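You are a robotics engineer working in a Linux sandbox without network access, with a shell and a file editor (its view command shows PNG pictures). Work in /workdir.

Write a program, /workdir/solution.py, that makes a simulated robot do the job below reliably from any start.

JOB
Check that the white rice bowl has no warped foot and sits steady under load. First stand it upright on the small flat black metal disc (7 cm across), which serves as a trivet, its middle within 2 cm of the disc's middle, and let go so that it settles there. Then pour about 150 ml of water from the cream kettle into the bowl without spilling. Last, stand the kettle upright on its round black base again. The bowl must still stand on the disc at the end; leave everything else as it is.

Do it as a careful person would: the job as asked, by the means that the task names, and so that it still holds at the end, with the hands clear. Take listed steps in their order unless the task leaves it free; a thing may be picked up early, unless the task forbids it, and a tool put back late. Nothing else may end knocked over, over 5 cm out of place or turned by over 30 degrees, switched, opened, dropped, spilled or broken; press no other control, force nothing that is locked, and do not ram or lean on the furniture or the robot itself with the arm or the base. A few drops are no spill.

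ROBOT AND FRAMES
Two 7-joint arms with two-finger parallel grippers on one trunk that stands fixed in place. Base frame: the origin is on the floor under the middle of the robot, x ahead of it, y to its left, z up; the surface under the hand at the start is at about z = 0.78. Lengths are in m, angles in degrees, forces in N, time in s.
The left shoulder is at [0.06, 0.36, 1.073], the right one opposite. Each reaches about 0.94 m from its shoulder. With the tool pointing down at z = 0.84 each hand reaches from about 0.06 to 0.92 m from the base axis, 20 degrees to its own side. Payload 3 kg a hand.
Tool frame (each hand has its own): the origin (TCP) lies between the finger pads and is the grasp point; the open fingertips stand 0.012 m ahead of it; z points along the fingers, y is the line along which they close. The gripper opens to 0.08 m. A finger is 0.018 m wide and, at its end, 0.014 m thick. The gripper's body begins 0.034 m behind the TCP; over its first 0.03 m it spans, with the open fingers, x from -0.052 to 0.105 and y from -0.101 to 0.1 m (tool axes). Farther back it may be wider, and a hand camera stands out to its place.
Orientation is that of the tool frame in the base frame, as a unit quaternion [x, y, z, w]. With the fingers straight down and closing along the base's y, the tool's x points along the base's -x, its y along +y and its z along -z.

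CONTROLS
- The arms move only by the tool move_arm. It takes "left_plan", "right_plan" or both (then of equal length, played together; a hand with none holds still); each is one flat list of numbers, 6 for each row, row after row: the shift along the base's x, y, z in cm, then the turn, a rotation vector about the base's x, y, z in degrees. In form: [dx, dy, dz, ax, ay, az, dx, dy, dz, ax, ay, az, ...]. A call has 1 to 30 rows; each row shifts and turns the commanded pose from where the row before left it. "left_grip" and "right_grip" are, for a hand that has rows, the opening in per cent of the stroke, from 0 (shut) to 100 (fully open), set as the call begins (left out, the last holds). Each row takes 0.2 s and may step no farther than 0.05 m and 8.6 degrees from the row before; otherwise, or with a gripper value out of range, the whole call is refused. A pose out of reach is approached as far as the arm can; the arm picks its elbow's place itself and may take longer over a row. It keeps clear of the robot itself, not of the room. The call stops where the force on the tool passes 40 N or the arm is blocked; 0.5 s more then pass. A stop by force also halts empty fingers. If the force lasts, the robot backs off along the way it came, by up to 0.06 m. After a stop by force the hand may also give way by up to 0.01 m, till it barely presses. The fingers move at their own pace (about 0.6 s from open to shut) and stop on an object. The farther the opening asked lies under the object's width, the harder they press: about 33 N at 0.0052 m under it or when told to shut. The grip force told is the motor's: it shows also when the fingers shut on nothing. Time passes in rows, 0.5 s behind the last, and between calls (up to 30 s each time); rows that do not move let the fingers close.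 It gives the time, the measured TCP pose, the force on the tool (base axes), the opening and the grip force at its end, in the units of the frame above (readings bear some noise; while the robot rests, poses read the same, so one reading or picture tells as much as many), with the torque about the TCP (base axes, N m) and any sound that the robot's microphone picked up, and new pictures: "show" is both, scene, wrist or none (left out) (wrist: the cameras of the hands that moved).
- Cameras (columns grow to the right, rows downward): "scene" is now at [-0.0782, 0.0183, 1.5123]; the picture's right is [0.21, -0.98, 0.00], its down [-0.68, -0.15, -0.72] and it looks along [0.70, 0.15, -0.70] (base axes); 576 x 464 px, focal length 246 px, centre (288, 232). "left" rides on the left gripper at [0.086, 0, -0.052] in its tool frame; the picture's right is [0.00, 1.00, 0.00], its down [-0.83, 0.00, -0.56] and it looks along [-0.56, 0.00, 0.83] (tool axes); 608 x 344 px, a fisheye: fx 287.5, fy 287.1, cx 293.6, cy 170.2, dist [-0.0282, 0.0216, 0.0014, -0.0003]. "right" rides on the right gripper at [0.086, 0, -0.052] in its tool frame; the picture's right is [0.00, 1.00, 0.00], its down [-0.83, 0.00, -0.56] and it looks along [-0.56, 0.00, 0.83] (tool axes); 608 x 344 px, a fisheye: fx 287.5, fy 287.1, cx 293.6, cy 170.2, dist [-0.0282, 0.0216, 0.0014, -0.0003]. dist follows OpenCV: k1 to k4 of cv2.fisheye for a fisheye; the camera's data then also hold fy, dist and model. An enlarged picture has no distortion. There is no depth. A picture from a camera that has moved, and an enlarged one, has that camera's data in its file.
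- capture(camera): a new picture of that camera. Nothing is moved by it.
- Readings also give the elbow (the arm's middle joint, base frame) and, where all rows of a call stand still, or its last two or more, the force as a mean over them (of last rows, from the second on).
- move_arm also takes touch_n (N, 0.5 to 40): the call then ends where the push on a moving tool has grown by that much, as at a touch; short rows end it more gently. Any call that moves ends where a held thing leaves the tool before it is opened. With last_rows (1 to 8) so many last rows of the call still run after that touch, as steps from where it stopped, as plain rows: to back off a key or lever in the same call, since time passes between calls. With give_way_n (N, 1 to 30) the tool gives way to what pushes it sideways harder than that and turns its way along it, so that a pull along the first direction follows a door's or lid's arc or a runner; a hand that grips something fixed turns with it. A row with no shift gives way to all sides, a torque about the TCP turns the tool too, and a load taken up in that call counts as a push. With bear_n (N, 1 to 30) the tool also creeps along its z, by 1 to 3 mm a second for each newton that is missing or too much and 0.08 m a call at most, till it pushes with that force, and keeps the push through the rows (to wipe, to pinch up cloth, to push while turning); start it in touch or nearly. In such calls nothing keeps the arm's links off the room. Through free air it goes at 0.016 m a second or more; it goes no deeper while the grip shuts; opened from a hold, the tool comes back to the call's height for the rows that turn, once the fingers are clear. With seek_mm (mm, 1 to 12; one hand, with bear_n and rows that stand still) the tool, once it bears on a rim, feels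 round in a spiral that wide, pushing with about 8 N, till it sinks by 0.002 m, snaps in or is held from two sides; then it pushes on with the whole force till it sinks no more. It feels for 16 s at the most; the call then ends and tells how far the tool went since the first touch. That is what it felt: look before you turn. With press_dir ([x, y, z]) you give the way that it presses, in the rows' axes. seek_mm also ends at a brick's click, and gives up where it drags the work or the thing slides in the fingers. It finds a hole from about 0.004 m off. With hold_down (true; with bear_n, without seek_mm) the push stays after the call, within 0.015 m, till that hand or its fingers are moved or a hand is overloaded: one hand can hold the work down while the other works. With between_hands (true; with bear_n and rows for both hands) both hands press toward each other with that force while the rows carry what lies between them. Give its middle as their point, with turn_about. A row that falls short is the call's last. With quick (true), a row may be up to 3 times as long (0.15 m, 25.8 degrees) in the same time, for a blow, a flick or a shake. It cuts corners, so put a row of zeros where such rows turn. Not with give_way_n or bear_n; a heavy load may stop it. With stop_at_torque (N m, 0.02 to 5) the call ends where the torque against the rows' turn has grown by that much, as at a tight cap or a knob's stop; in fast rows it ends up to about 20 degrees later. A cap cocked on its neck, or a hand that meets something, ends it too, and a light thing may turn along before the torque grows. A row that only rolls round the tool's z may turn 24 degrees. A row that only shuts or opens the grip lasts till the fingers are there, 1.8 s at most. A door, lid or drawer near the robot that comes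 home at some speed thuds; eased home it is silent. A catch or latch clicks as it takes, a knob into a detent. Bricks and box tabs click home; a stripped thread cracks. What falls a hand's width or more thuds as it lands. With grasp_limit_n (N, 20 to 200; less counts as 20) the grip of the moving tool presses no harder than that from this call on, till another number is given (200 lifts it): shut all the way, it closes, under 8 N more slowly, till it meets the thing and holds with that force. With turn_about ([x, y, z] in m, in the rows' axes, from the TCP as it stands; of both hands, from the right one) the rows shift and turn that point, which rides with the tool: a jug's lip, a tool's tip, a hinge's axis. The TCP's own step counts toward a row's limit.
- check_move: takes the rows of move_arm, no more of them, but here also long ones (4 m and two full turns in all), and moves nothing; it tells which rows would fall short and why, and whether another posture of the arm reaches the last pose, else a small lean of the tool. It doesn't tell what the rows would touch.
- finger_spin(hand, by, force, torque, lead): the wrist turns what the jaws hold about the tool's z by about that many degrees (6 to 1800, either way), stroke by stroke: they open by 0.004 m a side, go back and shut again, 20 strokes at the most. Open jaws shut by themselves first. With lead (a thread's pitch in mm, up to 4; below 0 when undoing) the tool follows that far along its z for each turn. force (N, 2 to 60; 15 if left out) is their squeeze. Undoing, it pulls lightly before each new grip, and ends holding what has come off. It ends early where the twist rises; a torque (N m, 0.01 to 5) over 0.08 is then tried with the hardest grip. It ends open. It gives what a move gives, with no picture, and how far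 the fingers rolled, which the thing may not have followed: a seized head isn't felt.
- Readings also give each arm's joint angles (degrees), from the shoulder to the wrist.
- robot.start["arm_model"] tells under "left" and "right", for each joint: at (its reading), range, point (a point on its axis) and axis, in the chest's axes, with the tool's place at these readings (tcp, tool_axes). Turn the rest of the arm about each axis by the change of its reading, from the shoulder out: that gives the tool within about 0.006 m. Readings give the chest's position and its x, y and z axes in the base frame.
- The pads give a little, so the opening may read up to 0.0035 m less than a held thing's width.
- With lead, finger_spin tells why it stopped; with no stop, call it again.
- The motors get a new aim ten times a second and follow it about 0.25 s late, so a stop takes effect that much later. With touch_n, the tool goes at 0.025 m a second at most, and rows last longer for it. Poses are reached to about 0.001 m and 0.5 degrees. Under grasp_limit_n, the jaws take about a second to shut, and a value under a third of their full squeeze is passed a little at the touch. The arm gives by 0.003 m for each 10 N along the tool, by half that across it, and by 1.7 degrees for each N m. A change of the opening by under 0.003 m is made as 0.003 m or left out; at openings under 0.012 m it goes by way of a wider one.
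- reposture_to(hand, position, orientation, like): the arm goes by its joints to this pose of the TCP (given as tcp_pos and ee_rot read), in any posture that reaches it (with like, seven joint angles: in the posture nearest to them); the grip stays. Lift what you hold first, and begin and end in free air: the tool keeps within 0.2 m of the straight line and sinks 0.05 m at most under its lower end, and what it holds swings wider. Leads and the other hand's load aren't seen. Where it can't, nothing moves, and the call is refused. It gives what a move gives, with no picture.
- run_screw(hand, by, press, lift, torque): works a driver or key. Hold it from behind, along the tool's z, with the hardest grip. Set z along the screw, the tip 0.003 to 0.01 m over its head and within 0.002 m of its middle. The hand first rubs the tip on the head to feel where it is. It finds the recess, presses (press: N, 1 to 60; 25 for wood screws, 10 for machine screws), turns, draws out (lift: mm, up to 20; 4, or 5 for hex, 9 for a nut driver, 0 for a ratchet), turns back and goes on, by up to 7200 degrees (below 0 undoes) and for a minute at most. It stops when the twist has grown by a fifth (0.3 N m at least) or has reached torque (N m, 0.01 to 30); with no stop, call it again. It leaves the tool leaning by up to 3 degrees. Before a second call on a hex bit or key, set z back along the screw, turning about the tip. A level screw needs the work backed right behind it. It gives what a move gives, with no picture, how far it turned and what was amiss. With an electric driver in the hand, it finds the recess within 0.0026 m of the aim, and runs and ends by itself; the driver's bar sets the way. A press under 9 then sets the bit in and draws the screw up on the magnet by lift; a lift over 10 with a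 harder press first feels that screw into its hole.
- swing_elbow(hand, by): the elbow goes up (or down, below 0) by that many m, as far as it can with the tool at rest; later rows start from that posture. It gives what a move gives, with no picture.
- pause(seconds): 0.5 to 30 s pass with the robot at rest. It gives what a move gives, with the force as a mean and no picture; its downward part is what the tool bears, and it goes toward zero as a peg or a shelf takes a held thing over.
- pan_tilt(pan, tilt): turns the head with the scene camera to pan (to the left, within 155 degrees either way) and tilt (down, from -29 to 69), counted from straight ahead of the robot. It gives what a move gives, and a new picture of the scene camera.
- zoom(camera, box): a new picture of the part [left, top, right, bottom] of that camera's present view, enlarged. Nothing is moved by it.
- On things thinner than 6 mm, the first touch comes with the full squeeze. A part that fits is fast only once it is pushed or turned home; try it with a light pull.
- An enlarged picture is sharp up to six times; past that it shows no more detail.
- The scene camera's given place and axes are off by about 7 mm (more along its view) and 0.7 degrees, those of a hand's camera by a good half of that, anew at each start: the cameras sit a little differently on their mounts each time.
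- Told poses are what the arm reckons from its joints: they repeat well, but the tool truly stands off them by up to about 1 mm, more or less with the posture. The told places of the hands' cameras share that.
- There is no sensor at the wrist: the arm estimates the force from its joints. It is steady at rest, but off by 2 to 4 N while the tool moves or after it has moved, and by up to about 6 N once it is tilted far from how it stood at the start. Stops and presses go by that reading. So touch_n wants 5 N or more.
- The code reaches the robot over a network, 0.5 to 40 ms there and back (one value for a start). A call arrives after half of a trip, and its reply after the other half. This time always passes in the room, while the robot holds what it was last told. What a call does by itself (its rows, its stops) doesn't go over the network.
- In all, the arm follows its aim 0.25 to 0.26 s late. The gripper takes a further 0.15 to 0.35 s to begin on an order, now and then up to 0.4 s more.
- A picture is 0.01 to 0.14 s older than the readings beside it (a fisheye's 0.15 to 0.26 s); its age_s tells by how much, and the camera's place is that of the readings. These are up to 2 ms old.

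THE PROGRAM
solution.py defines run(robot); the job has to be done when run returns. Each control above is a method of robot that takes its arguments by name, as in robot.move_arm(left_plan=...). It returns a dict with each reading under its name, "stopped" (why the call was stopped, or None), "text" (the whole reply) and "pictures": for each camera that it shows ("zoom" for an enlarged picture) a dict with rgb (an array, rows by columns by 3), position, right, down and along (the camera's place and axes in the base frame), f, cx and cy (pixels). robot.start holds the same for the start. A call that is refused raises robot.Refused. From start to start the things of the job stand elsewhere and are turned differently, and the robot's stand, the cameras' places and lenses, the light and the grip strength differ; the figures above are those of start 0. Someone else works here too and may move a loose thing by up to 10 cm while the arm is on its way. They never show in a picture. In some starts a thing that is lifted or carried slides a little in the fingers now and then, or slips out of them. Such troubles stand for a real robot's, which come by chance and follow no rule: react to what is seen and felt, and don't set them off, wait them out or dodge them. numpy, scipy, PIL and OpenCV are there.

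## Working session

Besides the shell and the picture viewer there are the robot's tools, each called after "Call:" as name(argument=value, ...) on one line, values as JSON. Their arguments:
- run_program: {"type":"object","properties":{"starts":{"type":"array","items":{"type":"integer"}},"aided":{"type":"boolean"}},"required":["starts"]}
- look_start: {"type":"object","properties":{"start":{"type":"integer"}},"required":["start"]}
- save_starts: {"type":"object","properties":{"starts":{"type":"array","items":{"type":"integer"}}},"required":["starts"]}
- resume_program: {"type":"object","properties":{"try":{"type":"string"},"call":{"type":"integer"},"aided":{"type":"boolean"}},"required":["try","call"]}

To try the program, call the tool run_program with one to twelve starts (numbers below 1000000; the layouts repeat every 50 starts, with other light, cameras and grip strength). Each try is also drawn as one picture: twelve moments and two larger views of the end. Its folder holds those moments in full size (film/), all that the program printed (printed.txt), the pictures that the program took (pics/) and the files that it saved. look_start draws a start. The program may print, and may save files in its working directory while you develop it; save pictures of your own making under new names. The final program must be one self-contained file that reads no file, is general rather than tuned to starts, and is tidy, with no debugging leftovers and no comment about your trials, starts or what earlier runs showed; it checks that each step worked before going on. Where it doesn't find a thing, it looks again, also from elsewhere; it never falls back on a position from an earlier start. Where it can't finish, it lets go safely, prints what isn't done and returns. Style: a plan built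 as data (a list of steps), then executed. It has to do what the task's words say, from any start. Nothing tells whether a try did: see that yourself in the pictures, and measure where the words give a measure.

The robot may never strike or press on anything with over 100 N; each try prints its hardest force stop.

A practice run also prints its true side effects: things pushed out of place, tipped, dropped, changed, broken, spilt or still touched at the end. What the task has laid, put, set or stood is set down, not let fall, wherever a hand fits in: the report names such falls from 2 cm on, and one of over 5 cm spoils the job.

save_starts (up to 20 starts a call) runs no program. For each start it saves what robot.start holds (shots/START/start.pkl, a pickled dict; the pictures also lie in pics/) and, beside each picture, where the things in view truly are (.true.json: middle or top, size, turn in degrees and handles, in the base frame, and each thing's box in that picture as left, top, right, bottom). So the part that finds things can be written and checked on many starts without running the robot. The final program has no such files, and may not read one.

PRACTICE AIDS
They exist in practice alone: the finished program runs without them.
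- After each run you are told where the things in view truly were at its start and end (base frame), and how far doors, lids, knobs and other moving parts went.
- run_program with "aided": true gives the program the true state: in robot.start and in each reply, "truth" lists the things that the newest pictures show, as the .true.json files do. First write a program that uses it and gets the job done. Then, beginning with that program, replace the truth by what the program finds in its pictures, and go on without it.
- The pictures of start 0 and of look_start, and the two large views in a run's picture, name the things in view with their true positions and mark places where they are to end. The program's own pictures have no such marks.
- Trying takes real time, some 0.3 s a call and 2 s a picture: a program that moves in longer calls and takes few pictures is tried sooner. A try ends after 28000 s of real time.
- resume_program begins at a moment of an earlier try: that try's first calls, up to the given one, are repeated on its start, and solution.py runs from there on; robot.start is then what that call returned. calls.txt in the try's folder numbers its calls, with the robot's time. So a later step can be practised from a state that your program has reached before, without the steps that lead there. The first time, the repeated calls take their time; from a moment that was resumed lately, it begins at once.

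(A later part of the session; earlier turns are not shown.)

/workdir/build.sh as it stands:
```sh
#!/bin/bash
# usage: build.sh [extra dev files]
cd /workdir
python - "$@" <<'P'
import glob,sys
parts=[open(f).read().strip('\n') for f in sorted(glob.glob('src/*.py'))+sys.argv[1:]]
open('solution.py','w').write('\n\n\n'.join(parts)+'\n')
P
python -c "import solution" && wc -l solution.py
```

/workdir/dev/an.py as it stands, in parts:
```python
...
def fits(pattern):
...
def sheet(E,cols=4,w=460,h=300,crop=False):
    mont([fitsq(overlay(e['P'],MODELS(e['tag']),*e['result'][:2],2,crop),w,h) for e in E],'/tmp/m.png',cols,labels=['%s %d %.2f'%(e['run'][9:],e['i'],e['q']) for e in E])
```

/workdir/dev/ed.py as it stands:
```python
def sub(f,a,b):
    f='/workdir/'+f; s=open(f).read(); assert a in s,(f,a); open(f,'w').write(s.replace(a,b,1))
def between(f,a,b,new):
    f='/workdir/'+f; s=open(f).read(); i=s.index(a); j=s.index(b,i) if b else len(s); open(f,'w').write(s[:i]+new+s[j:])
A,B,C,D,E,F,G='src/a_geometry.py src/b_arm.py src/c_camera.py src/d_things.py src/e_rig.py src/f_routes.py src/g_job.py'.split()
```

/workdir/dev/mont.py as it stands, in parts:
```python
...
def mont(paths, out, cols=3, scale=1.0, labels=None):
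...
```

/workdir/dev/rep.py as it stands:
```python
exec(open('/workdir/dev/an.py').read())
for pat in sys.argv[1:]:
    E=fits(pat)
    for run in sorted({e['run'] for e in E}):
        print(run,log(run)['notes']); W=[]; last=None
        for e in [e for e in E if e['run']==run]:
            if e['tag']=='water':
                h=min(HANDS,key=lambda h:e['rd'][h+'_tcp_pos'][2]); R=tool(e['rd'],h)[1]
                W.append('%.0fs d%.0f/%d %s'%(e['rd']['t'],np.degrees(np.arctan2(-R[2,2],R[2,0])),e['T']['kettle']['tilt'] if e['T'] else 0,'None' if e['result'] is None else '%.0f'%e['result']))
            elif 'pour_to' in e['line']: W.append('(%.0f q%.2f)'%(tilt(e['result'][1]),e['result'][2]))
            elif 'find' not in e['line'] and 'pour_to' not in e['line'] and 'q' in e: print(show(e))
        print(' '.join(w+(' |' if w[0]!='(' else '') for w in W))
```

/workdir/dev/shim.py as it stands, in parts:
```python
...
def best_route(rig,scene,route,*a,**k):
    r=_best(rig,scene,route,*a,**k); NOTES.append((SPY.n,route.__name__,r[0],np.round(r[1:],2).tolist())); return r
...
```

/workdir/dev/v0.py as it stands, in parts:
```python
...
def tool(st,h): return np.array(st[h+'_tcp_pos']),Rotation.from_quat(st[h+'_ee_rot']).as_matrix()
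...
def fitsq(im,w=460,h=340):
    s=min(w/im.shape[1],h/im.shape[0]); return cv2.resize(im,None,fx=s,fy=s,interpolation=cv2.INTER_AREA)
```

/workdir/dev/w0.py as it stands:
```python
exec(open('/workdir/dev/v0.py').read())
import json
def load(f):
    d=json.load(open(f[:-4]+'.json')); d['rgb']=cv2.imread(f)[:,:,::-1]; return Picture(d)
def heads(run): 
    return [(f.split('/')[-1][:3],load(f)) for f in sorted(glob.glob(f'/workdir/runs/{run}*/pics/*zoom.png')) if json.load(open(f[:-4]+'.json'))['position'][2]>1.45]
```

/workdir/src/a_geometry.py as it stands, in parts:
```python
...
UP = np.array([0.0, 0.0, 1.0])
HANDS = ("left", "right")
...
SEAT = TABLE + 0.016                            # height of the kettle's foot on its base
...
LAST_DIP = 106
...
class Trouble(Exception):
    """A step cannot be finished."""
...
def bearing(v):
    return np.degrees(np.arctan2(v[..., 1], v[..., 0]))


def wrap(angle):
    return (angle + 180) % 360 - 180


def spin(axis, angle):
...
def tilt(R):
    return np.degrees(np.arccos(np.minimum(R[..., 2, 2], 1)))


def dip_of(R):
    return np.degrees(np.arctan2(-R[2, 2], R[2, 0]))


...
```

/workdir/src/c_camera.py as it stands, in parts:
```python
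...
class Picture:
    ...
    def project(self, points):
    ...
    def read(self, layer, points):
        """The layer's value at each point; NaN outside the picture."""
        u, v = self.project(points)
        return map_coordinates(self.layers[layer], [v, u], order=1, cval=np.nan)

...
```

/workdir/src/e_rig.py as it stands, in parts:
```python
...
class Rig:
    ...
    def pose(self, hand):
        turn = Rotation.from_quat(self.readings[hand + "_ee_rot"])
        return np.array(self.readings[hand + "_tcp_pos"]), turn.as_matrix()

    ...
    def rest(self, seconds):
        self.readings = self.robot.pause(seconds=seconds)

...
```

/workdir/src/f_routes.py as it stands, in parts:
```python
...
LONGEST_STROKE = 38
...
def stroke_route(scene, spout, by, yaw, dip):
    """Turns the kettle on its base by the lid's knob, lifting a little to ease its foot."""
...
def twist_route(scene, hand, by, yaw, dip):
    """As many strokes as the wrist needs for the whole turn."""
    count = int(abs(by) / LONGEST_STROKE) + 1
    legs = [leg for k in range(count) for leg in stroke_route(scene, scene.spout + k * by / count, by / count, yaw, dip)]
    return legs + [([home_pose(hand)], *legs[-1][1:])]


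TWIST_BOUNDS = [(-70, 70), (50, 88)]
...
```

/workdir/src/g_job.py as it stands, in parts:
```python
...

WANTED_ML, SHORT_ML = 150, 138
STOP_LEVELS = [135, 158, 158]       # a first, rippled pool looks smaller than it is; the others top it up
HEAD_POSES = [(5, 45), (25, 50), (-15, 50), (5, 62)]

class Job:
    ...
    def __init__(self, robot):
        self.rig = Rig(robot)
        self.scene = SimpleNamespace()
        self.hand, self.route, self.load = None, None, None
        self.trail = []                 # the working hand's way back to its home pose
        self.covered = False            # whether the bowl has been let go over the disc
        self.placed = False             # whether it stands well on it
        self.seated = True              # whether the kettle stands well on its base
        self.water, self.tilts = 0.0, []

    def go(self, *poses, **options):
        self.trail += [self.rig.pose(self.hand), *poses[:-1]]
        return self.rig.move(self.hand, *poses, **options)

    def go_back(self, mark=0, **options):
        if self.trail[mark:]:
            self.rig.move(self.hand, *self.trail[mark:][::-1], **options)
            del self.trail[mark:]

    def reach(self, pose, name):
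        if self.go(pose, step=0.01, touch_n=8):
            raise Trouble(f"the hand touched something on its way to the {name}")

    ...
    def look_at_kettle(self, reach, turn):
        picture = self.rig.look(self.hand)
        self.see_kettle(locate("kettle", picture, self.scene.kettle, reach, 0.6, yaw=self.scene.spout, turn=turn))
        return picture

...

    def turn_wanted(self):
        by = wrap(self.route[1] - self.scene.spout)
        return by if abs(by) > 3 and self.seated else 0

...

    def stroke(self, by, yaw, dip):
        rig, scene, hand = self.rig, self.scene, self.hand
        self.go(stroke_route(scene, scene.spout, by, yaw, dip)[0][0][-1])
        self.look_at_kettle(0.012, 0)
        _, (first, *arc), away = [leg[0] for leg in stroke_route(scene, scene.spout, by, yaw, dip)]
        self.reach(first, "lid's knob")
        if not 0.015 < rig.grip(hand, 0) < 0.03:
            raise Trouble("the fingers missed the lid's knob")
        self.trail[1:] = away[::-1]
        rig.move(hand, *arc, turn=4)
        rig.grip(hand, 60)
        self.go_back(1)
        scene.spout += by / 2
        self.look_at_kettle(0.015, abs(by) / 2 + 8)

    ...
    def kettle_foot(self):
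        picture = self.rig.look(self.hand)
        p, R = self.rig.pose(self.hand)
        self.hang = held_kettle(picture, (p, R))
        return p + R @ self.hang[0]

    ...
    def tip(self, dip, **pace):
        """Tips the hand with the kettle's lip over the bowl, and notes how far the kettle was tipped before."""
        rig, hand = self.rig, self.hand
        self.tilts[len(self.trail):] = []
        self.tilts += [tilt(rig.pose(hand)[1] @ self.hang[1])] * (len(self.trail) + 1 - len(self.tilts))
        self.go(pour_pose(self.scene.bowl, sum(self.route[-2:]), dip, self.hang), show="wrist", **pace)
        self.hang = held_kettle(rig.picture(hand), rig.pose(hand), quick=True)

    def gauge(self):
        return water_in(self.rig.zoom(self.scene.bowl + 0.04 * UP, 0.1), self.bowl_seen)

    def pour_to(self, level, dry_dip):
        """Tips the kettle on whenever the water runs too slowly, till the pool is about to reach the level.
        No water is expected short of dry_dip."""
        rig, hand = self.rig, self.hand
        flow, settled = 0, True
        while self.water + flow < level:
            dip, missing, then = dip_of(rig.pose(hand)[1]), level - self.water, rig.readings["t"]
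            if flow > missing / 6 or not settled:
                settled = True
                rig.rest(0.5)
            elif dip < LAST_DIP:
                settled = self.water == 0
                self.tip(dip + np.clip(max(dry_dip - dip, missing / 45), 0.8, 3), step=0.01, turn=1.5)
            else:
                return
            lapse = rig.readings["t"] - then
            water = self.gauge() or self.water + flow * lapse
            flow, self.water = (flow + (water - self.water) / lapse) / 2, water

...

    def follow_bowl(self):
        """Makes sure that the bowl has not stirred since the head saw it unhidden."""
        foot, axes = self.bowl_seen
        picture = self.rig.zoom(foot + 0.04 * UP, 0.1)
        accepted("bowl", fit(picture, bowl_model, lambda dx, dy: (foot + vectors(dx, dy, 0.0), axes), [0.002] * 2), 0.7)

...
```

```bash
cd /workdir && export OMP_NUM_THREADS=1 && python dev/rep.py 033_start109 | cut -c1-2600; python dev/s2.py 033_start126
```

```text
033_start109 [(0, 'clear_view', 0.0), (2, 'survey', 7.5), (6, 'pick_bowl', 8.6), (10, 'bowl_route', 'left', [-90.0, 30.14, 100.0, -0.34]), (17, 'place_bowl', 28.4), (29, 'survey', 49.6), (32, 'check_bowl', 51.0), (32, 'plan_pouring', 51.0), (34, 'kettle_route', 'left', [1.52, 0.31, 0.09, 1.17, 84.26, 38.72, 0.48, 0.06, 1.3, 54.17, 69.11]), (34, 'turn_kettle', 51.0), (36, 'twist_route', 'right', [-89.03, 14.15, 56.75]), (63, 'survey', 131.2), (66, 'lift_kettle', 132.2), (67, 'kettle_route', 'left', [1.17, 0.33, 0.14, 1.13, 76.08, 27.69, 0.44, 0.17, 1.3, 97.5, 25.17]), (80, 'clear_view', 169.9), (80, 'survey', 169.9), (83, 'check_bowl', 170.9), (83, 'plan_pouring', 170.9), (85, 'kettle_route', 'left', [0.98, 0.37, 0.21, 1.28, 85.62, 22.17, 0.54, 0.29, 1.17, 92.14, 30.64]), (85, 'turn_kettle',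 170.9), (85, 'survey', 170.9), (88, 'lift_kettle', 187.7), (89, 'kettle_route', 'left', [1.24, 0.33, 0.13, 1.26, 95.52, 50.63, 0.72, 0.15, 1.11, 49.84, 72.16]), (102, 'carry_kettle', 224.6), (105, 'pour', 238.3), (232, 'clear_view', 362.5), (232, 'survey', 362.5), (235, 'check_bowl', 363.5), (235, 'plan_pouring', 363.5), (237, 'kettle_route', 'left', [3.42, 0.61, 0.11, 1.1, 45.66, 20.0, 0.68, 0.26, 1.1, 73.03, 50.72]), (237, 'turn_kettle', 363.5), (237, 'survey', 363.5), (240, 'lift_kettle', 379.3), (241, 'kettle_route', 'left', [3.56, 0.53, 0.03, 1.1, 22.15, 20.0, 0.67, 0.26, 1.16, 71.89, 52.16]), (254, 'carry_kettle', 414.5), (257, 'pour', 427.6), (529, 'clear_view', 628.5), (529, 'survey', 628.5), (532, 'check_bowl', 629.5), (532, 'plan_pouring', 629.5), (534, 'kettle_route', 'left', [4.19, 0.53, 0.06, 1.11, 48.14, 21.88, 0.7, 0.09, 1.28, 50.04, 74.26]), (534, 'turn_kettle', 629.5), (534, 'survey', 629.5), (537, 'lift_kettle', 643.0), (538, 'kettle_route', 'left', [5.87, 0.49, -0.01, 1.13, 37.27, 20.05, 0.71, 0.19, 1.23, 61.9, 60.45]), (551, 'carry_kettle', 677.8), (554, 'pour', 690.1), (816, 'return_kettle', 839.2), (831, 'survey', 889.7), (834, 'check_bowl', 890.7)]
033 109  8 pick_bowl                bowl   H n2 q0.61 err   -4   -1   -1   tilt  0.0/0
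033 109  9 pick_bowl                bowl   H n5 q0.45 err   -4    0   -1   tilt  0.9/0
033 109 10 place_bowl               disc   H n2 q0.47 err   -0   -1   -0   tilt  0.0/0
033 109 11 place_bowl/over_disc     bowl   H n4 q0.40 err   -3   -1    1   tilt  0.4/0
033 109 12 place_bowl/over_disc     bowl   H n4 q0.34 err   -3    0    1   tilt  0.3/0
033 109 13 place_bowl               bowl   H n5 q0.45 err   -1   -1    2   tilt  4.5/5
033 109 14 place_bowl/bowl_by_head  bowl   z n5 q0.54 err  -20   -5   10   tilt  3.8/5
033 109 15 survey/bowl_stands       bowl   z n5 q0.53 err   -2   -0    2   tilt  3.9/5
033 109 22 rn_kettle/look_at_kettle kettle H n3 q0.67 err   -3   -2    0   tilt  0.0/0 yaw -0.3
033 109 23 le/stroke/look_at_kettle kettle H n2 q0.40 err   -1   -2    0   tilt  0.0/0 yaw -0.3
033 109 24 le/stroke/look_at_kettle kettle H n3 q0.62 err   -2   -2    0   tilt  0.0/0 yaw 0.1
033 109 25 le/stroke/look_at_kettle kettle H n2 q0.25 err    1   -1    0   tilt  0.0/0 yaw 0.1
033 109 26 le/stroke/look_at_kettle kettle H n3 q0.52 err   -3    1    0   tilt  0.0/0 yaw -1.1
033 109 27 le/stroke/look_at_kettle kettle H n2 q0.24 err    0    2    0   tilt  0.0/0 yaw -1.1
033 109 28 le/stroke/look_at_kettle kettle H n3 q0.55 err   -4    1    0   tilt  0.0/0 yaw -1.4
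033 109 29 survey/bowl_stands       bowl   z n5 q0.53 err   -3   -1    4   tilt  3.9/5
033 109 36 lift_kettle/bowl_by_head bowl   z n5 q0.53 err   -6   -4    9   tilt  4.5/5
033 109 37 lift_kettle              base   z n3 q0.44 err  -20    3    0   tilt  0.0/0
033 109 38 ft_kettle/look_at_kettle kettle H n3 q0.54 err   -4    1    0   tilt  0.0/0 yaw 0.2
033 109 39 ft_kettle/look_at_kettle kettle H n3 q0.51 err    3    2    0   tilt  0.0/0 yaw 0.5
033 109 40 lift_kettle              base   H n2 q0.45 err   -5    2    0   tilt  0.0/0
033 109 41 survey/bowl_stands       bowl   z n5 q0.52 err   -5   -4    8   tilt  4.2/5
033 109 48 survey/bowl_stands       bowl   z n5 q0.52 err   -6   -4    8   tilt  4.4/5
033 109 55 lift_kettle/bowl_by_head bowl   z n5 q0.53 err   -6   -4    8   tilt  4.4/5
033 109 56 lift_kettle              base   z n3 q0.45 err  -22    3    0   tilt  0.0/0
033 109 57 ft_kettle/look_at_kettle kettle H n3 q0.53 err   -3    2    0   tilt  0.0/0 yaw -0.3
033 109 58 ft_kettle/look_at_kettle kettle H n3 q0.50 err   -3    0    0   tilt  0.0/0 yaw 0.5
033 109 59 lift_kettle              base   H n2 q0.44 err   -5    2    0   tilt  0.0/0
033 109 60 lift_kettle/kettle_foot  kettle H n6 q0.71 err    0    1   -0   tilt  4.0/5 yaw -0.1
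033 109 61 lift_kettle/kettle_foot  kettle H n6 q0.71 err    0    1   -0   tilt  4.0/5 yaw -0.1
033 109 62 lift_kettle/kettle_foot  kettle H n6 q0.71 err    0    1   -0   tilt  4.0/5 yaw -0.1
033 109 63 carry_kettle/kettle_foot kettle H n6 q0.62 err   -1    0   -1   tilt 25.0/25 yaw -0.0
033 109 64 carry_kettle/kettle_foot kettle H n6 q0.63 err   -1    0   -1   tilt 25.1/25 yaw -0.0
033 109 65 carry_kettle/kettle_foot kettle H n6 q0.61 err   -1    0   -1   tilt 25.1/25 yaw 0.1
033 109 66 carry_kettle/tip         kettle H n3 q0.53 err   -1    0    0   tilt 40.7/41 yaw 1.4
033 109 67 pour/tip                 kettle H n3 q0.54 err   -1   -0    0   tilt 50.0/50 yaw 1.7
033 109 68 pour/follow_bowl         bowl   z n2 q0.49 err   -6   -4    8   tilt  4.4/5
033 109 109 pour/kettle_foot         kettle H n6 q0.53 err   -1   -0   -0   tilt 66.0/66 yaw 1.8
033 109 110 pour/kettle_foot         kettle H n6 q0.53 err   -1    0   -0   tilt 66.3/66 yaw 1.6
033 109 111 pour/kettle_foot         kettle H n6 q0.53 err   -1   -0   -0   tilt 66.0/66 yaw 1.8
033 109 127 pour/kettle_foot         kettle H n6 q0.50 err   -2   -0   -1   tilt 70.4/70 yaw 1.5
033 109 128 pour/kettle_foot         kettle H n6 q0.50 err   -2   -0   -1   tilt 70.4/70 yaw 1.5
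033 109 129 pour/kettle_foot         kettle H n6 q0.50 err   -2   -0   -1   tilt 70.4/70 yaw 1.5
033 109 155 pour/kettle_foot         kettle H n6 q0.50 err   -1   -0   -1   tilt 71.4/71 yaw 1.7
033 109 156 pour/kettle_foot         kettle H n6 q0.50 err   -1   -0   -1   tilt 71.4/71 yaw 1.7
033 109 157 pour/kettle_foot         kettle H n6 q0.50 err   -1   -0   -1   tilt 71.4/71 yaw 1.7
033 109 159 lower_kettle/kettle_foot kettle H n6 q0.67 err    1    1    1   tilt  5.7/4 yaw 0.0
033 109 160 lower_kettle/kettle_foot kettle H n6 q0.67 err    1    1    1   tilt  5.7/4 yaw 0.0
033 109 161 lower_kettle/kettle_foot kettle H n6 q0.67 err    1    1    1   tilt  5.7/4 yaw 0.0
033 109 162 lower_kettle/kettle_foot kettle H n6 q0.63 err    0    0    4   tilt  1.0/1 yaw 0.4
033 109 163 lower_kettle/kettle_foot kettle H n6 q0.63 err    0    0    4   tilt  1.0/1 yaw 0.4
033 109 164 lower_kettle/kettle_foot kettle H n6 q0.63 err    1   -0    4   tilt  1.1/1 yaw 0.7
033 109 165 survey/bowl_stands       bowl   z n5 q0.54 err   -4   -1    4   tilt  4.2/5
033 109 172 survey/bowl_stands       bowl   z n5 q0.55 err   -6   -3    7   tilt  4.3/5
033 109 179 lift_kettle/bowl_by_head bowl   z n5 q0.55 err   -9   -5   11   tilt  4.9/5
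033 109 180 lift_kettle              base   z n3 q0.43 err  -21    3    0   tilt  0.0/0
033 109 181 ft_kettle/look_at_kettle kettle H n3 q0.56 err   -4    2    0   tilt  0.0/0 yaw 0.2
033 109 182 ft_kettle/look_at_kettle kettle H n3 q0.57 err   -3    1    0   tilt  0.0/0 yaw 0.7
033 109 183 lift_kettle              base   H n2 q0.41 err   -5    2    0   tilt  0.0/0
033 109 184 lift_kettle/kettle_foot  kettle H n6 q0.69 err    0    1    0   tilt  4.0/5 yaw 0.6
033 109 185 lift_kettle/kettle_foot  kettle H n6 q0.69 err    0    1    0   tilt  4.0/5 yaw 0.6
033 109 186 lift_kettle/kettle_foot  kettle H n6 q0.69 err    0    1    0   tilt  4.0/5 yaw 0.6
033 109 187 carry_kettle/kettle_foot kettle H n6 q0.60 err   -1    1    0   tilt 25.8/25 yaw -0.1
033 109 188 carry_kettle/kettle_foot kettle H n6 q0.60 err   -1    1    0   tilt 25.8/25 yaw -0.1
033 109 189 carry_kettle/kettle_foot kettle H n6 q0.60 err   -2    0   -1   tilt 25.5/25 yaw -0.2
033 109 190 carry_kettle/tip         kettle H n3 q0.52 err   -0   -0    0   tilt 40.1/40 yaw 0.5
033 109 191 pour/tip                 kettle H n3 q0.56 err   -1    0   -1   tilt 50.3/50 yaw 1.1
033 109 192 pour/follow_bowl         bowl   z n2 q0.47 err   -8   -5   11   tilt  4.9/5
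033 109 193 pour/kettle_foot         kettle H n6 q0.58 err   -3    1   -0   tilt 41.2/40 yaw 0.7
033 109 194 pour/kettle_foot         kettle H n6 q0.58 err   -3    1   -0   tilt 41.2/40 yaw 0.7
033 109 195 pour/kettle_foot         kettle H n6 q0.58 err   -3    1   -0   tilt 41.2/40 yaw 0.7
033 109 365 pour/kettle_foot         kettle H n6 q0.50 err   -1    1    0   tilt 70.4/70 yaw 1.8
033 109 366 pour/kettle_foot         kettle H n6 q0.51 err   -1    1    0   tilt 70.5/70 yaw 1.6
033 109 367 pour/kettle_foot         kettle H n6 q0.50 err   -1    1    0   tilt 70.4/70 yaw 1.8
033 109 384 pour/kettle_foot         kettle H n6 q0.50 err   -1    1   -0   tilt 72.9/73 yaw 2.2
033 109 385 pour/kettle_foot         kettle H n6 q0.50 err   -1    1   -0   tilt 72.9/73 yaw 2.2
033 109 386 pour/kettle_foot         kettle H n6 q0.50 err   -1    1   -0   tilt 72.9/73 yaw 2.2
033 109 388 lower_kettle/kettle_foot kettle H n6 q0.67 err    1    2    0   tilt  5.7/4 yaw 0.5
033 109 389 lower_kettle/kettle_foot kettle H n6 q0.67 err    1    2    0   tilt  5.7/4 yaw 0.5
033 109 390 lower_kettle/kettle_foot kettle H n6 q0.67 err    1    2    0   tilt  5.7/4 yaw 0.5
033 109 391 lower_kettle/kettle_foot kettle H n6 q0.63 err    2    1    6   tilt  2.1/1 yaw -0.2
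033 109 392 lower_kettle/kettle_foot kettle H n6 q0.63 err    2    1    6   tilt  2.1/1 yaw -0.2
033 109 393 lower_kettle/kettle_foot kettle H n6 q0.68 err    1    1    1   tilt  0.5/1 yaw -0.3
033 109 394 survey/bowl_stands       bowl   z n5 q0.53 err   -9   -5   11   tilt  5.1/5
033 109 401 survey/bowl_stands       bowl   z n5 q0.54 err   -9   -5   11   tilt  4.8/5
033 109 408 lift_kettle/bowl_by_head bowl   z n5 q0.53 err   -8   -5   10   tilt  5.0/5
033 109 409 lift_kettle              base   z n3 q0.43 err  -20    2    0   tilt  0.0/0
033 109 410 ft_kettle/look_at_kettle kettle H n3 q0.55 err   -3    2    0   tilt  0.0/0 yaw -0.5
033 109 411 ft_kettle/look_at_kettle kettle H n3 q0.53 err    2    2    0   tilt  0.0/0 yaw 0.4
033 109 412 lift_kettle              base   H n2 q0.42 err   -5    2    0   tilt  0.0/0
033 109 413 lift_kettle/kettle_foot  kettle H n6 q0.69 err   -0    2    0   tilt  4.2/5 yaw 0.3
033 109 414 lift_kettle/kettle_foot  kettle H n6 q0.69 err   -0    2    0   tilt  4.2/5 yaw 0.3
033 109 415 lift_kettle/kettle_foot  kettle H n6 q0.65 err   -0    0    3   tilt  3.3/5 yaw 0.9
033 109 416 carry_kettle/kettle_foot kettle H n6 q0.57 err   -1    1    1   tilt 25.6/25 yaw -0.0
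033 109 417 carry_kettle/kettle_foot kettle H n6 q0.57 err   -1    1    1   tilt 25.6/25 yaw -0.0
033 109 418 carry_kettle/kettle_foot kettle H n6 q0.57 err   -1    1    1   tilt 25.6/25 yaw -0.0
033 109 419 carry_kettle/tip         kettle H n3 q0.51 err   -0   -1   -1   tilt 39.6/40 yaw 1.2
033 109 420 pour/tip                 kettle H n3 q0.53 err   -0   -1   -1   tilt 50.4/50 yaw 2.1
033 109 421 pour/follow_bowl         bowl   z n2 q0.47 err   -8   -4   10   tilt  5.0/5
033 109 422 pour/kettle_foot         kettle H n6 q0.57 err   -3    0    1   tilt 40.9/40 yaw 0.5
033 109 423 pour/kettle_foot         kettle H n6 q0.57 err   -3    1    1   tilt 41.1/40 yaw 0.5
033 109 424 pour/kettle_foot         kettle H n6 q0.57 err   -3    1    1   tilt 41.1/40 yaw 0.5
033 109 594 pour/kettle_foot         kettle H n6 q0.50 err   -2    0   -0   tilt 70.7/71 yaw 1.3
033 109 595 pour/kettle_foot         kettle H n6 q0.50 err   -2    0   -0   tilt 70.7/71 yaw 1.3
033 109 596 pour/kettle_foot         kettle H n6 q0.50 err   -2    1    0   tilt 70.5/71 yaw 1.7
033 109 616 pour/kettle_foot         kettle H n6 q0.49 err   -2   -0   -1   tilt 73.2/73 yaw 1.4
033 109 617 pour/kettle_foot         kettle H n6 q0.49 err   -2   -0   -1   tilt 73.2/73 yaw 1.4
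033 109 618 pour/kettle_foot         kettle H n6 q0.49 err   -2   -0   -1   tilt 73.2/73 yaw 1.4
033 109 620 return_kettle            base   z n3 q0.55 err  -19    3    0   tilt  0.0/0
033 109 621 lower_kettle/kettle_foot kettle H n6 q0.60 err    3    1    4   tilt  7.1/4 yaw 0.9
033 109 622 lower_kettle/kettle_foot kettle H n6 q0.60 err    3    1    4   tilt  7.1/4 yaw 0.9
033 109 623 lower_kettle/kettle_foot kettle H n6 q0.64 err    1    1    1   tilt  5.8/4 yaw 0.6
033 109 624 lower_kettle/kettle_foot kettle H n6 q0.64 err    1    0    3   tilt  1.2/1 yaw 0.0
033 109 625 lower_kettle/kettle_foot kettle H n6 q0.64 err    1    0    3   tilt  1.1/1 yaw 0.0
033 109 626 lower_kettle/kettle_foot kettle H n6 q0.64 err    1    0    3   tilt  1.2/1 yaw 0.0
033 109 627 rn_kettle/look_at_kettle kettle H n3 q0.53 err    2    1    0   tilt  0.0/0 yaw 0.7
033 109 628 return_kettle            base   H n2 q0.43 err   -5    1    0   tilt  0.0/0
033 109 629 survey/bowl_stands       bowl   z n5 q0.54 err   -4   -1    4   tilt  4.1/5
(53 q0.54) 243s d49/53 0 | (56 q0.54) 244s d51/56 0 | (59 q0.52) 246s d54/59 0 | (63 q0.50) 247s d57/62 0 | (64 q0.53) 249s d60/64 0 | (68 q0.52) 250s d63/67 0 | (71 q0.53) 252s d66/70 0 | (73 q0.51) 253s d69/72 0 | (77 q0.41) 255s d73/74 0 | (75 q0.35) 256s d75/73 0 | (75 q0.39) 258s d78/74 0 | (78 q0.47) 259s d82/77 23 | (80 q0.48) 260s d84/78 54 | 262s d84/78 74 | 263s d84/78 85 | 264s d84/78 91 | 265s d84/78 101 | 266s d84/78 105 | 267s d84/78 111 | 268s d84/78 116 | 269s d84/78 114 | (79 q0.46) 270s d85/78 116 | 271s d85/78 119 | (80 q0.47) 272s d86/78 119 | 274s d86/78 132 | 278s d69/66 132 | (69 q0.48) 281s d72/69 133 | 282s d72/69 134 | (72 q0.48) 284s d75/72 134 | 285s d75/72 133 | (74 q0.48) 286s d78/74 135 | 288s d78/74 132 | (77 q0.47) 289s d81/77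 132 | 290s d81/77 134 | (79 q0.45) 291s d84/77 152 | 294s d76/70 134 | (74 q0.39) 297s d78/73 135 | 299s d79/73 134 | (77 q0.43) 300s d81/76 134 | 301s d81/76 135 | (77 q0.42) 302s d82/76 136 | 303s d82/76 133 | (78 q0.44) 304s d83/77 134 | 306s d83/77 134 | (79 q0.42) 306s d84/77 135 | 308s d84/77 134 | (79 q0.44) 308s d85/77 135 | 310s d85/77 150 | 311s d85/77 137 | (79 q0.45) 312s d85/78 135 | 313s d85/78 135 | (80 q0.44) 314s d86/78 152 | 318s d79/71 138 | 434s d36/40 135 | (44 q0.55) 437s d39/43 135 | 438s d39/43 134 | (47 q0.54) 440s d42/46 133 | 441s d42/46 136 | (48 q0.55) 442s d43/48 133 | 443s d43/48 135 | (49 q0.54) 444s d44/49 133 | 445s d44/49 134 | (50 q0.55) 446s d45/49 134 | 447s d45/49 133 | (51 q0.54) 448s d45/50 134 | 450s d45/50 135 | (51 q0.54) 450s d46/51 135 | 452s d46/51 136 | (52 q0.55) 452s d47/52 135 | 454s d47/52 135 | (53 q0.52) 454s d48/53 134 | 456s d48/53 134 | (53 q0.52) 457s d49/53 132 | 458s d49/53 136 | (54 q0.52) 459s d50/54 133 | 460s d50/54 134 | (55 q0.54) 461s d50/55 133 | 462s d50/55 136 | (56 q0.53) 463s d51/56 135 | 464s d51/56 134 | (56 q0.53) 465s d52/57 135 | 467s d52/57 135 | (57 q0.51) 467s d53/57 134 | 469s d53/57 136 | (58 q0.50) 470s d54/58 136 | 471s d54/58 135 | (59 q0.52) 472s d54/59 134 | 473s d54/59 133 | (60 q0.52) 474s d55/60 134 | 475s d55/60 135 | (61 q0.52) 476s d56/61 135 | 478s d56/61 134 | (61 q0.54) 478s d57/61 135 | 480s d57/61 133 | (62 q0.53) 480s d58/62 134 | 482s d58/62 134 | (63 q0.52) 483s d58/63 135 | 484s d58/63 134 | (64 q0.51) 485s d59/64 136 | 486s d59/64 134 | (63 q0.49) 487s d60/64 133 | 488s d60/64 135 | (64 q0.51) 489s d61/65 136 | 490s d61/65 133 | (65 q0.51) 491s d62/66 135 | 492s d61/66 133 | (65 q0.50) 493s d62/66 133 | 495s d62/66 134 | (68 q0.48) 495s d63/67 135 | 497s d63/67 134 | (69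 q0.50) 497s d64/68 134 | 49
033_start126 bowl 9mm/5° kettle 3mm/0° z0.894 onset d82/77 124,126,126,133 d87 => 148 | b:r k:l4 t:r-87 k:l6 kq0.42
```

```bash
cd /workdir && export OMP_NUM_THREADS=1 && cat dev/w1.py; cat > /tmp/v.py <<'E'
exec(open('/workdir/dev/an.py').read())
E=[e for e in fits('033_start109') if e['tag']=='water']
sel=[e for e in E if 268<e['rd']['t']<280 or 288<e['rd']['t']<296 or 309<e['rd']['t']<319][:20]
ims=[]
for e in sel:
    im=np.asarray(e['pic']['rgb']).astype(np.float32); P=e['P']; u,v=P.project(e['guess'][0]+0.05*UP); r=int(0.075*P.data['f']/np.linalg.norm(e['guess'][0]-P.eye)); u,v=int(u),int(v)
    im=im[max(v-r,0):v+r,max(u-r,0):u+r]; ims.append(fitsq(np.uint8(im),300,300))
mont(ims,'/tmp/m.png',5,labels=['%.0fs %.0f'%(e['rd']['t'],e['result']) for e in sel])
E
python /tmp/v.py
```

```text
exec(open('/workdir/dev/w0.py').read())
exec(open('/workdir/dev/an.py').read())
_s=search; LAST={}
def search(*a,**k):
    r=_s(*a,**k); LAST['r']=r; return r
def draw(P,b,lab):
    w=water_in(P,b); (r,dx,dy),q=LAST['r']; axis=b[1][:,2]; rim=b[0]+BOWL_HEIGHT*axis
    c=rim+0.035*(axis-UP)+np.array([dx,dy,0])-np.interp(r,*POOL[:2])*axis
    u,v=P.project(b[0]+0.05*UP); h=0.075*P.data['f']/np.linalg.norm(b[0]-P.eye); s=300/h
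    M=np.array([[s,0,300-s*u],[0,s,300-s*v]]); im=cv2.warpAffine(np.ascontiguousarray(np.asarray(P.data['rgb'])[:,:,::-1]),M,(600,600),flags=cv2.INTER_CUBIC)
    for pts,col in ((c+ring(r,0,50),(0,0,255)),(b[0]+ring(0.0652,0.062,50)@b[1].T,(0,200,0))):
        for a,bb in zip(*P.project(pts)): cv2.circle(im,(int(round(s*(a-u)+300)),int(round(s*(bb-v)+300))),1,col,-1)
    return im,'%s %.0f r%.1f d%.1f,%.1f q%.2f'%(lab,w,r*1000,dx*1000,dy*1000,q)
```

View /tmp/m.png

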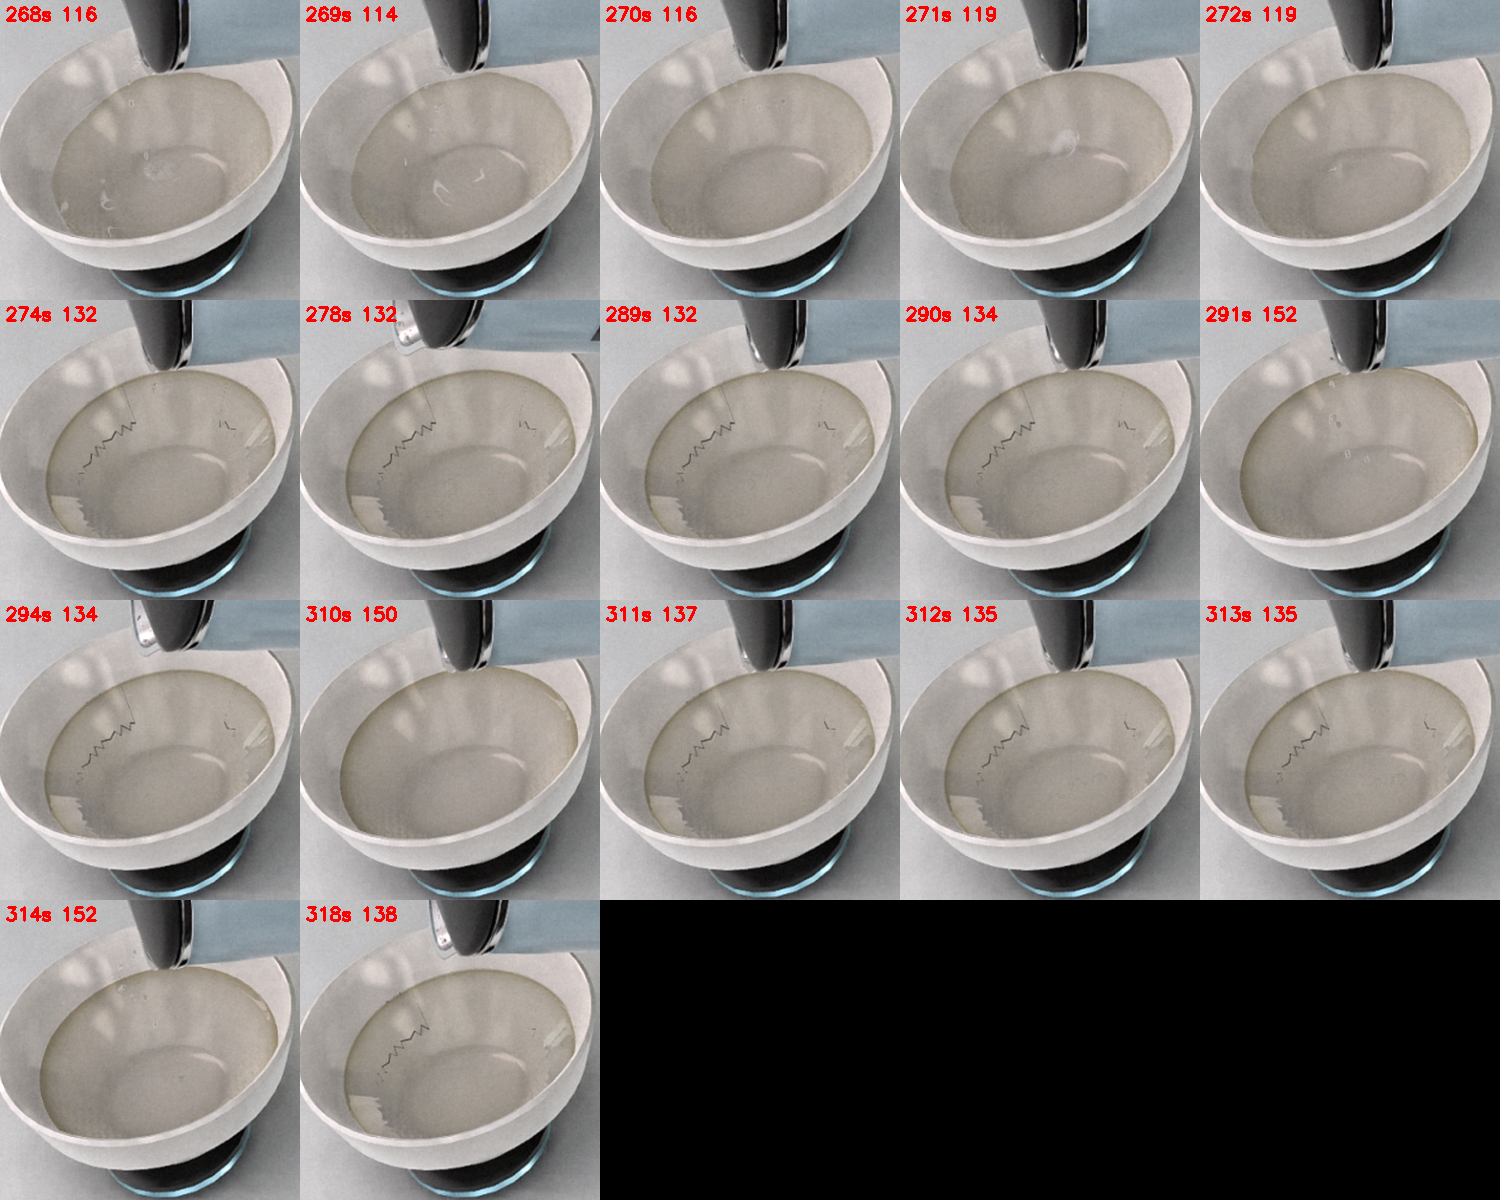

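```bash
cd /workdir && export OMP_NUM_THREADS=1 && cat > dev/s3.py <<'E'
exec(open('/workdir/dev/an.py').read())
for pat in sys.argv[1:]:
    E=fits(pat)
    for run in sorted({e['run'] for e in E}):
        W=[e for e in E if e['run']==run and e['tag']=='water']; out=[]; last=None; prev=None
        for e in W:
            if not e['result']: continue
            h=min(HANDS,key=lambda h:e['rd'][h+'_tcp_pos'][2]); d=round(dip_of(tool(e['rd'],h)[1]))
            if 'pour_to' not in e['line']: out.append('=>%.0f |'%e['result']); last=None; prev=e['result']; continue
            if prev and abs(e['result']-prev)<4: continue
            prev=None
            out.append(('d%d:'%d if d!=last else '')+'%.0f'%e['result']); last=d
        print(run,' '.join(out)[:700])
E
python dev/s3.py 022 023 024 027 028 030 033
```

```text
022_start101 
022_start107 
022_start109 
022_start114 
022_start115 
022_start119 
022_start121 
022_start138 
023_start103 =>39 | =>57 | =>71 | =>78 | =>86 | =>91 | =>97 | =>98 | =>104 | =>105 | =>107 | =>107 | =>108 | =>111 | =>112 | =>114 | =>115 | =>115 | =>118 | =>116 | =>117 | =>117 | =>122 | =>133 | =>133 | =>155 | =>120 | =>164 | =>144 |
024_start133 d84:25 38 d85:44 d86:44 d88:50 d91:55
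027_start126 d82:35 52 d83:65 75 d84:83 d85:96 d87:105 109 d88:114 123 =>139 |
027_start133 d83:22 28 d85:37 d86:36 d88:41 d90:58 65 d91:71 d93:74 d95:80 d96:91 104 116 =>139 |
028_start100 d88:30 48 d89:59 75 d90:82 d91:98 119 127 134 =>150 |
028_start101 d81:37 61 71 d82:78 d83:85 d85:86 d87:92 d88:95 d90:100 d91:107 d92:125 124 d93:125 d95:127 d96:159 =>190 |
028_start102 d85:30 38 d86:45 d87:52 d89:72 80 d90:92 113 117 d91:125 139 =>156 |
028_start104 d85:21 d88:34 d91:67 84 101 111 119 121 d92:132 =>155 |
028_start105 
028_start106 d84:32 45 d85:50 d86:54 d88:55 d91:62 d93:78 d95:86 d97:120 =>148 |
028_start107 d85:49 58 d86:67 d88:80 d89:90 d91:113 129 =>160 |
028_start108 d80:30 46 d82:55 d83:65 d85:68 d87:72 d89:74 d92:83 d93:96 108 110 d94:111 d95:119 138 =>183 |
030_start105 d81:47 72 84 96 106 110 111 116 117 d82:125 119 d83:123 123 126 126 d84:125 126 d85:127 151 =>133 | d81:151 151 152 152 152 d83:153 153 152 151 d84:137 139 d85:141 140 d86:158 =>140 |
030_start109 d82:27 d84:57 70 80 86 91 d85:98 104 109 108 d86:119 114 d87:118 121 123 126 128 128 129 129 129 132 131 d88:134 =>155 |
030_start113 d81:20 d83:25 28 d86:33 34 d88:43 46 d90:51 60 d92:66 79 d93:91 103 119 128 =>154 |
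030_start121 
030_start125 d81:46 68 75 81 87 d82:90 97 d83:97 107 106 110 110 d84:111 111 d85:111 125 143 =>135 | d81:149 153 151 153 151 d83:153 153 d84:139 138 d85:155 =>140 |
030_start137 d85:22 d88:30 48 d90:66 d89:78 d90:87 99 107 112 112 122 123 126 126 127 129 131 130 d91:132 141 =>150 |
033_start105 
033_start109 d82:23 d84:54 74 85 91 101 105 111 116 114 d85:116 119 d86:119 132 =>132 | d84:152 =>134 | d85:150 137 135 135 d86:152 =>138 | =>135 | d85:153 =>134 | d86:154 =>136 | =>135 | d86:158 =>137 | d87:159 =>143 |
033_start121 
033_start126 d82:25 d84:65 82 94 105 113 116 118 122 122 d85:124 124 d86:126 126 d87:133 =>148 |
```

```bash
cd /workdir && export OMP_NUM_THREADS=1 && cat > /tmp/e.py <<'E'
exec(open('dev/ed.py').read())
sub(F,'''    """As many strokes as the wrist needs for the whole turn."""
    count = int(abs(by) / LONGEST_STROKE) + 1
    legs = [leg for k in range(count) for leg in stroke_route(scene, scene.spout + k * by / count, by / count, yaw, dip)]
''','''    """Three strokes in a row."""
    legs = [leg for k in range(3) for leg in stroke_route(scene, scene.spout + k * by, by, yaw, dip)]
''')
between(G,'    def turn_wanted(self):','    def stroke(self','''    def next_stroke(self):
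        """How far to turn the kettle next, with a little extra for slip; 0 once it stands as planned."""
        left = wrap(self.route[1] - self.scene.spout)
        return np.sign(left) * min(1.05 * abs(left) + 2, LONGEST_STROKE) if abs(left) > 3 and self.seated else 0

    def turn_kettle(self):
        """The knob may slip in the fingers, so the hand looks at the kettle after each stroke."""
        for _ in range(10):
            by = self.next_stroke()
            if not by:
                return
            self.hand, _, yaw, dip = best_route(self.rig, self.scene, twist_route, [(h, by) for h in HANDS], TWIST_BOUNDS)
            self.go(stroke_route(self.scene, self.scene.spout, by, yaw, dip)[0][0][0], grip=60)
            self.look_at_kettle(0.04, 15)
            for _ in range(4):
                if self.next_stroke():
                    self.stroke(self.next_stroke(), yaw, dip)
            self.go_back()
        raise Trouble("the kettle does not turn on its base")

''')
sub(G,'''        if self.go(pose, step=0.01, touch_n=8):
''','''        if self.go(pose, step=0.01, touch_n=8) and np.linalg.norm(self.rig.pose(self.hand)[0] - pose[0]) > 0.006:
''')
between(G,'WANTED_ML, SHORT_ML','HEAD_POSES','''SHORT_ML = 138
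# Where to stop pouring for 150 ml: a pool looks smaller while it first fills, and larger while it is topped up.
FIRST_LEVEL, LAST_LEVEL = 135, 163
''')
between(G,'    def pour_to(self','    def follow_bowl','''    def pour_to(self, level):
        """Tips the kettle on whenever the water runs too slowly, till the pool is about to reach the level."""
        rig, hand = self.rig, self.hand
        flow, settled = 0, True
        while self.water + flow < level:
            dip, missing, then = dip_of(rig.pose(hand)[1]), level - self.water, rig.readings["t"]
            if flow > missing / 6 or not settled:
                settled = True
                rig.rest(0.5)
            elif dip < LAST_DIP:
                settled = self.water == 0 or dip < self.dry_dip - 3
                self.tip(dip + np.clip(max(self.dry_dip - dip, missing / 45), 0.8, 3), step=0.01, turn=1.5)
            else:
                break
            lapse = rig.readings["t"] - then
            water = self.gauge() or self.water + flow * lapse
            flow, self.water = (flow + (water - self.water) / lapse) / 2, water
        self.dry_dip = dip_of(rig.pose(hand)[1]) - 2

    def pour(self):
        rig, hand = self.rig, self.hand
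        self.tip(46, step=0.015, turn=2)
        self.follow_bowl()
        self.dry_dip = min(self.dry_dip, 70)
        for _ in range(4):
            self.pour_to(np.clip(self.water + 45, FIRST_LEVEL, LAST_LEVEL))
            low = np.flatnonzero(np.array(self.tilts) < tilt(rig.pose(hand)[1] @ self.hang[1]) - 5)
            self.go_back(low[-1], step=0.02, turn=3.5)
            rig.rest(0.5)
            self.kettle_foot()
            self.water = self.gauge()
            if self.water >= SHORT_ML:
                return
        raise Trouble(f"only {self.water:.0f} ml are in the bowl")

''')
sub(G,'''        self.water, self.tilts = 0.0, []
''','''        self.water = 0.0
        self.tilts = []                 # the kettle's tilt at each pose of the trail
        self.dry_dip = 0                # no water runs till the hand dips this far
''')
E
python /tmp/e.py && ./build.sh dev/shim.py; cat > /tmp/v.py <<'E'
exec(open('/workdir/dev/an.py').read())
def proj(p,eye,z):
    ray=p-eye; return p+ray*(z-p[2])/ray[2]
for pat in ('027','028','030','033'):
    E=fits(pat)
    for run in sorted({e['run'] for e in E}):
        B=[e for e in E if e['run']==run and e['tag']=='base']
        Z=[proj(e['result'][0],e['eye'],SEAT) for e in B if not e['hand']]
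        if len(Z)>1: print(run,np.round(1000*(Z[-1]-Z[-2]))[:2],[round(e['q'],2) for e in B if not e['hand']][-2:],'hand',[np.round(1000*e['err'][:2]).tolist() for e in B if e['hand']][-2:])
E
python /tmp/v.py
```

```text
1267 solution.py
027_start126 [-0.  0.] [np.float64(0.44), np.float64(0.56)] hand [[-3.0, 1.0], [-3.0, 0.0]]
027_start133 [0. 0.] [np.float64(0.41), np.float64(0.6)] hand [[-0.0, 3.0], [-0.0, 3.0]]
028_start100 [0. 0.] [np.float64(0.45), np.float64(0.56)] hand [[-4.0, -0.0], [-4.0, -0.0]]
028_start101 [-0.  0.] [np.float64(0.44), np.float64(0.58)] hand [[-4.0, -1.0], [-4.0, -1.0]]
028_start102 [ 0. -0.] [np.float64(0.42), np.float64(0.58)] hand [[-3.0, 4.0], [-3.0, 4.0]]
028_start104 [1. 1.] [np.float64(0.45), np.float64(0.26)] hand [[-4.0, 0.0], [-4.0, 0.0]]
028_start106 [-1.  0.] [np.float64(0.41), np.float64(0.57)] hand [[-3.0, 3.0], [-3.0, 3.0]]
028_start107 [-0.  0.] [np.float64(0.46), np.float64(0.63)] hand [[-3.0, 1.0], [-3.0, 1.0]]
028_start108 [-0.  0.] [np.float64(0.45), np.float64(0.55)] hand [[-2.0, 0.0], [-1.0, -0.0]]
030_start105 [ 0. -0.] [np.float64(0.48), np.float64(0.64)] hand [[-2.0, 0.0], [-2.0, -0.0]]
030_start109 [ 1. -0.] [np.float64(0.44), np.float64(0.56)] hand [[-5.0, 1.0], [-6.0, 1.0]]
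030_start113 [0. 0.] [np.float64(0.46), np.float64(0.62)] hand [[-1.0, 3.0], [-0.0, 4.0]]
030_start125 [ 1. -0.] [np.float64(0.5), np.float64(0.6)] hand [[-2.0, 3.0], [-2.0, 3.0]]
030_start137 [-54.  61.] [np.float64(0.41), np.float64(0.06)] hand [[-1.0, 1.0], [-0.0, 1.0]]
033_start109 [-0.  0.] [np.float64(0.43), np.float64(0.55)] hand [[-5.0, 2.0], [-5.0, 1.0]]
033_start126 [1. 0.] [np.float64(0.44), np.float64(0.56)] hand [[-3.0, 1.0], [-3.0, 0.0]]
```

```bash
cd /workdir && export OMP_NUM_THREADS=1 && cat > /tmp/v.py <<'E'
exec(open('/workdir/dev/an.py').read())
import itertools
L=[]
for pat in ('027','028','030','033'):
    E=fits(pat)
    for run in sorted({e['run'] for e in E}):
        B=[e for e in E if e['run']==run and e['tag']=='base' and e['hand'] and e['line']=='lift_kettle']
        if not B: continue
        b=B[0]; k=[e for e in E if e['run']==run and e['i']==b['i']-1][0]
        F=spin(2,bearing(b['true']-b['eye']))
        print(run,'base',np.round(1000*(b['err']@F)[:2],1),'kettle',np.round(1000*((k['result'][0]-k['true'])@F)[:2],1),'bar',np.round(1000*(k['err']@F)[:2],1),'q %.2f'%b['q']); L.append(b)
sheet(L[:8],cols=2,w=760,h=430)
E
python /tmp/v.py
```

```text
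027_start126 base [-3.2  0.7] kettle [-0.3  0.9] bar [-0.3  0.1] q 0.39
027_start133 base [-2.8  1.9] kettle [-0.5  0.8] bar [-0.5  1.1] q 0.39
028_start100 base [-3.9  0.5] kettle [-0.8  1.8] bar [-0.8  0.9] q 0.44
028_start101 base [-3.6  0.1] kettle [-1.1  1.4] bar [-1.1  0.9] q 0.40
028_start102 base [-3.4  3. ] kettle [-0.6  3.1] bar [-0.6  2.4] q 0.44
028_start104 base [-3.2 -1.9] kettle [ 0.2 -1.2] bar [ 0.2 -2. ] q 0.40
028_start106 base [-4.4 -0.6] kettle [-0.9 -1.9] bar [-0.9 -0.9] q 0.46
028_start107 base [-3.1 -0.3] kettle [-0.2  0.4] bar [-0.2 -0.5] q 0.45
028_start108 base [-1.6 -0.1] kettle [ 0.2 -0. ] bar [0.2 0.2] q 0.36
030_start105 base [-1.5 -0.5] kettle [ 1.4 -0.8] bar [ 1.4 -0.6] q 0.43
030_start109 base [-5.1  1.9] kettle [2.4 3.8] bar [2.3 1.5] q 0.43
030_start113 base [-1.8  2.7] kettle [0.7 2.6] bar [0.7 2.7] q 0.42
030_start121 base [-5.   0.1] kettle [-1.6 -0.3] bar [-1.6 -0.5] q 0.48
030_start125 base [-3.4  0.3] kettle [-1.1 -0.5] bar [-1.1 -0.1] q 0.45
030_start137 base [-1. -0.] kettle [2.2 1.1] bar [ 2.2 -0.7] q 0.39
033_start109 base [-4.7  1.9] kettle [2.9 2.7] bar [2.9 1.6] q 0.45
033_start126 base [-3.2  0.8] kettle [-0.5  1.2] bar [-0.6  0.2] q 0.38
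```

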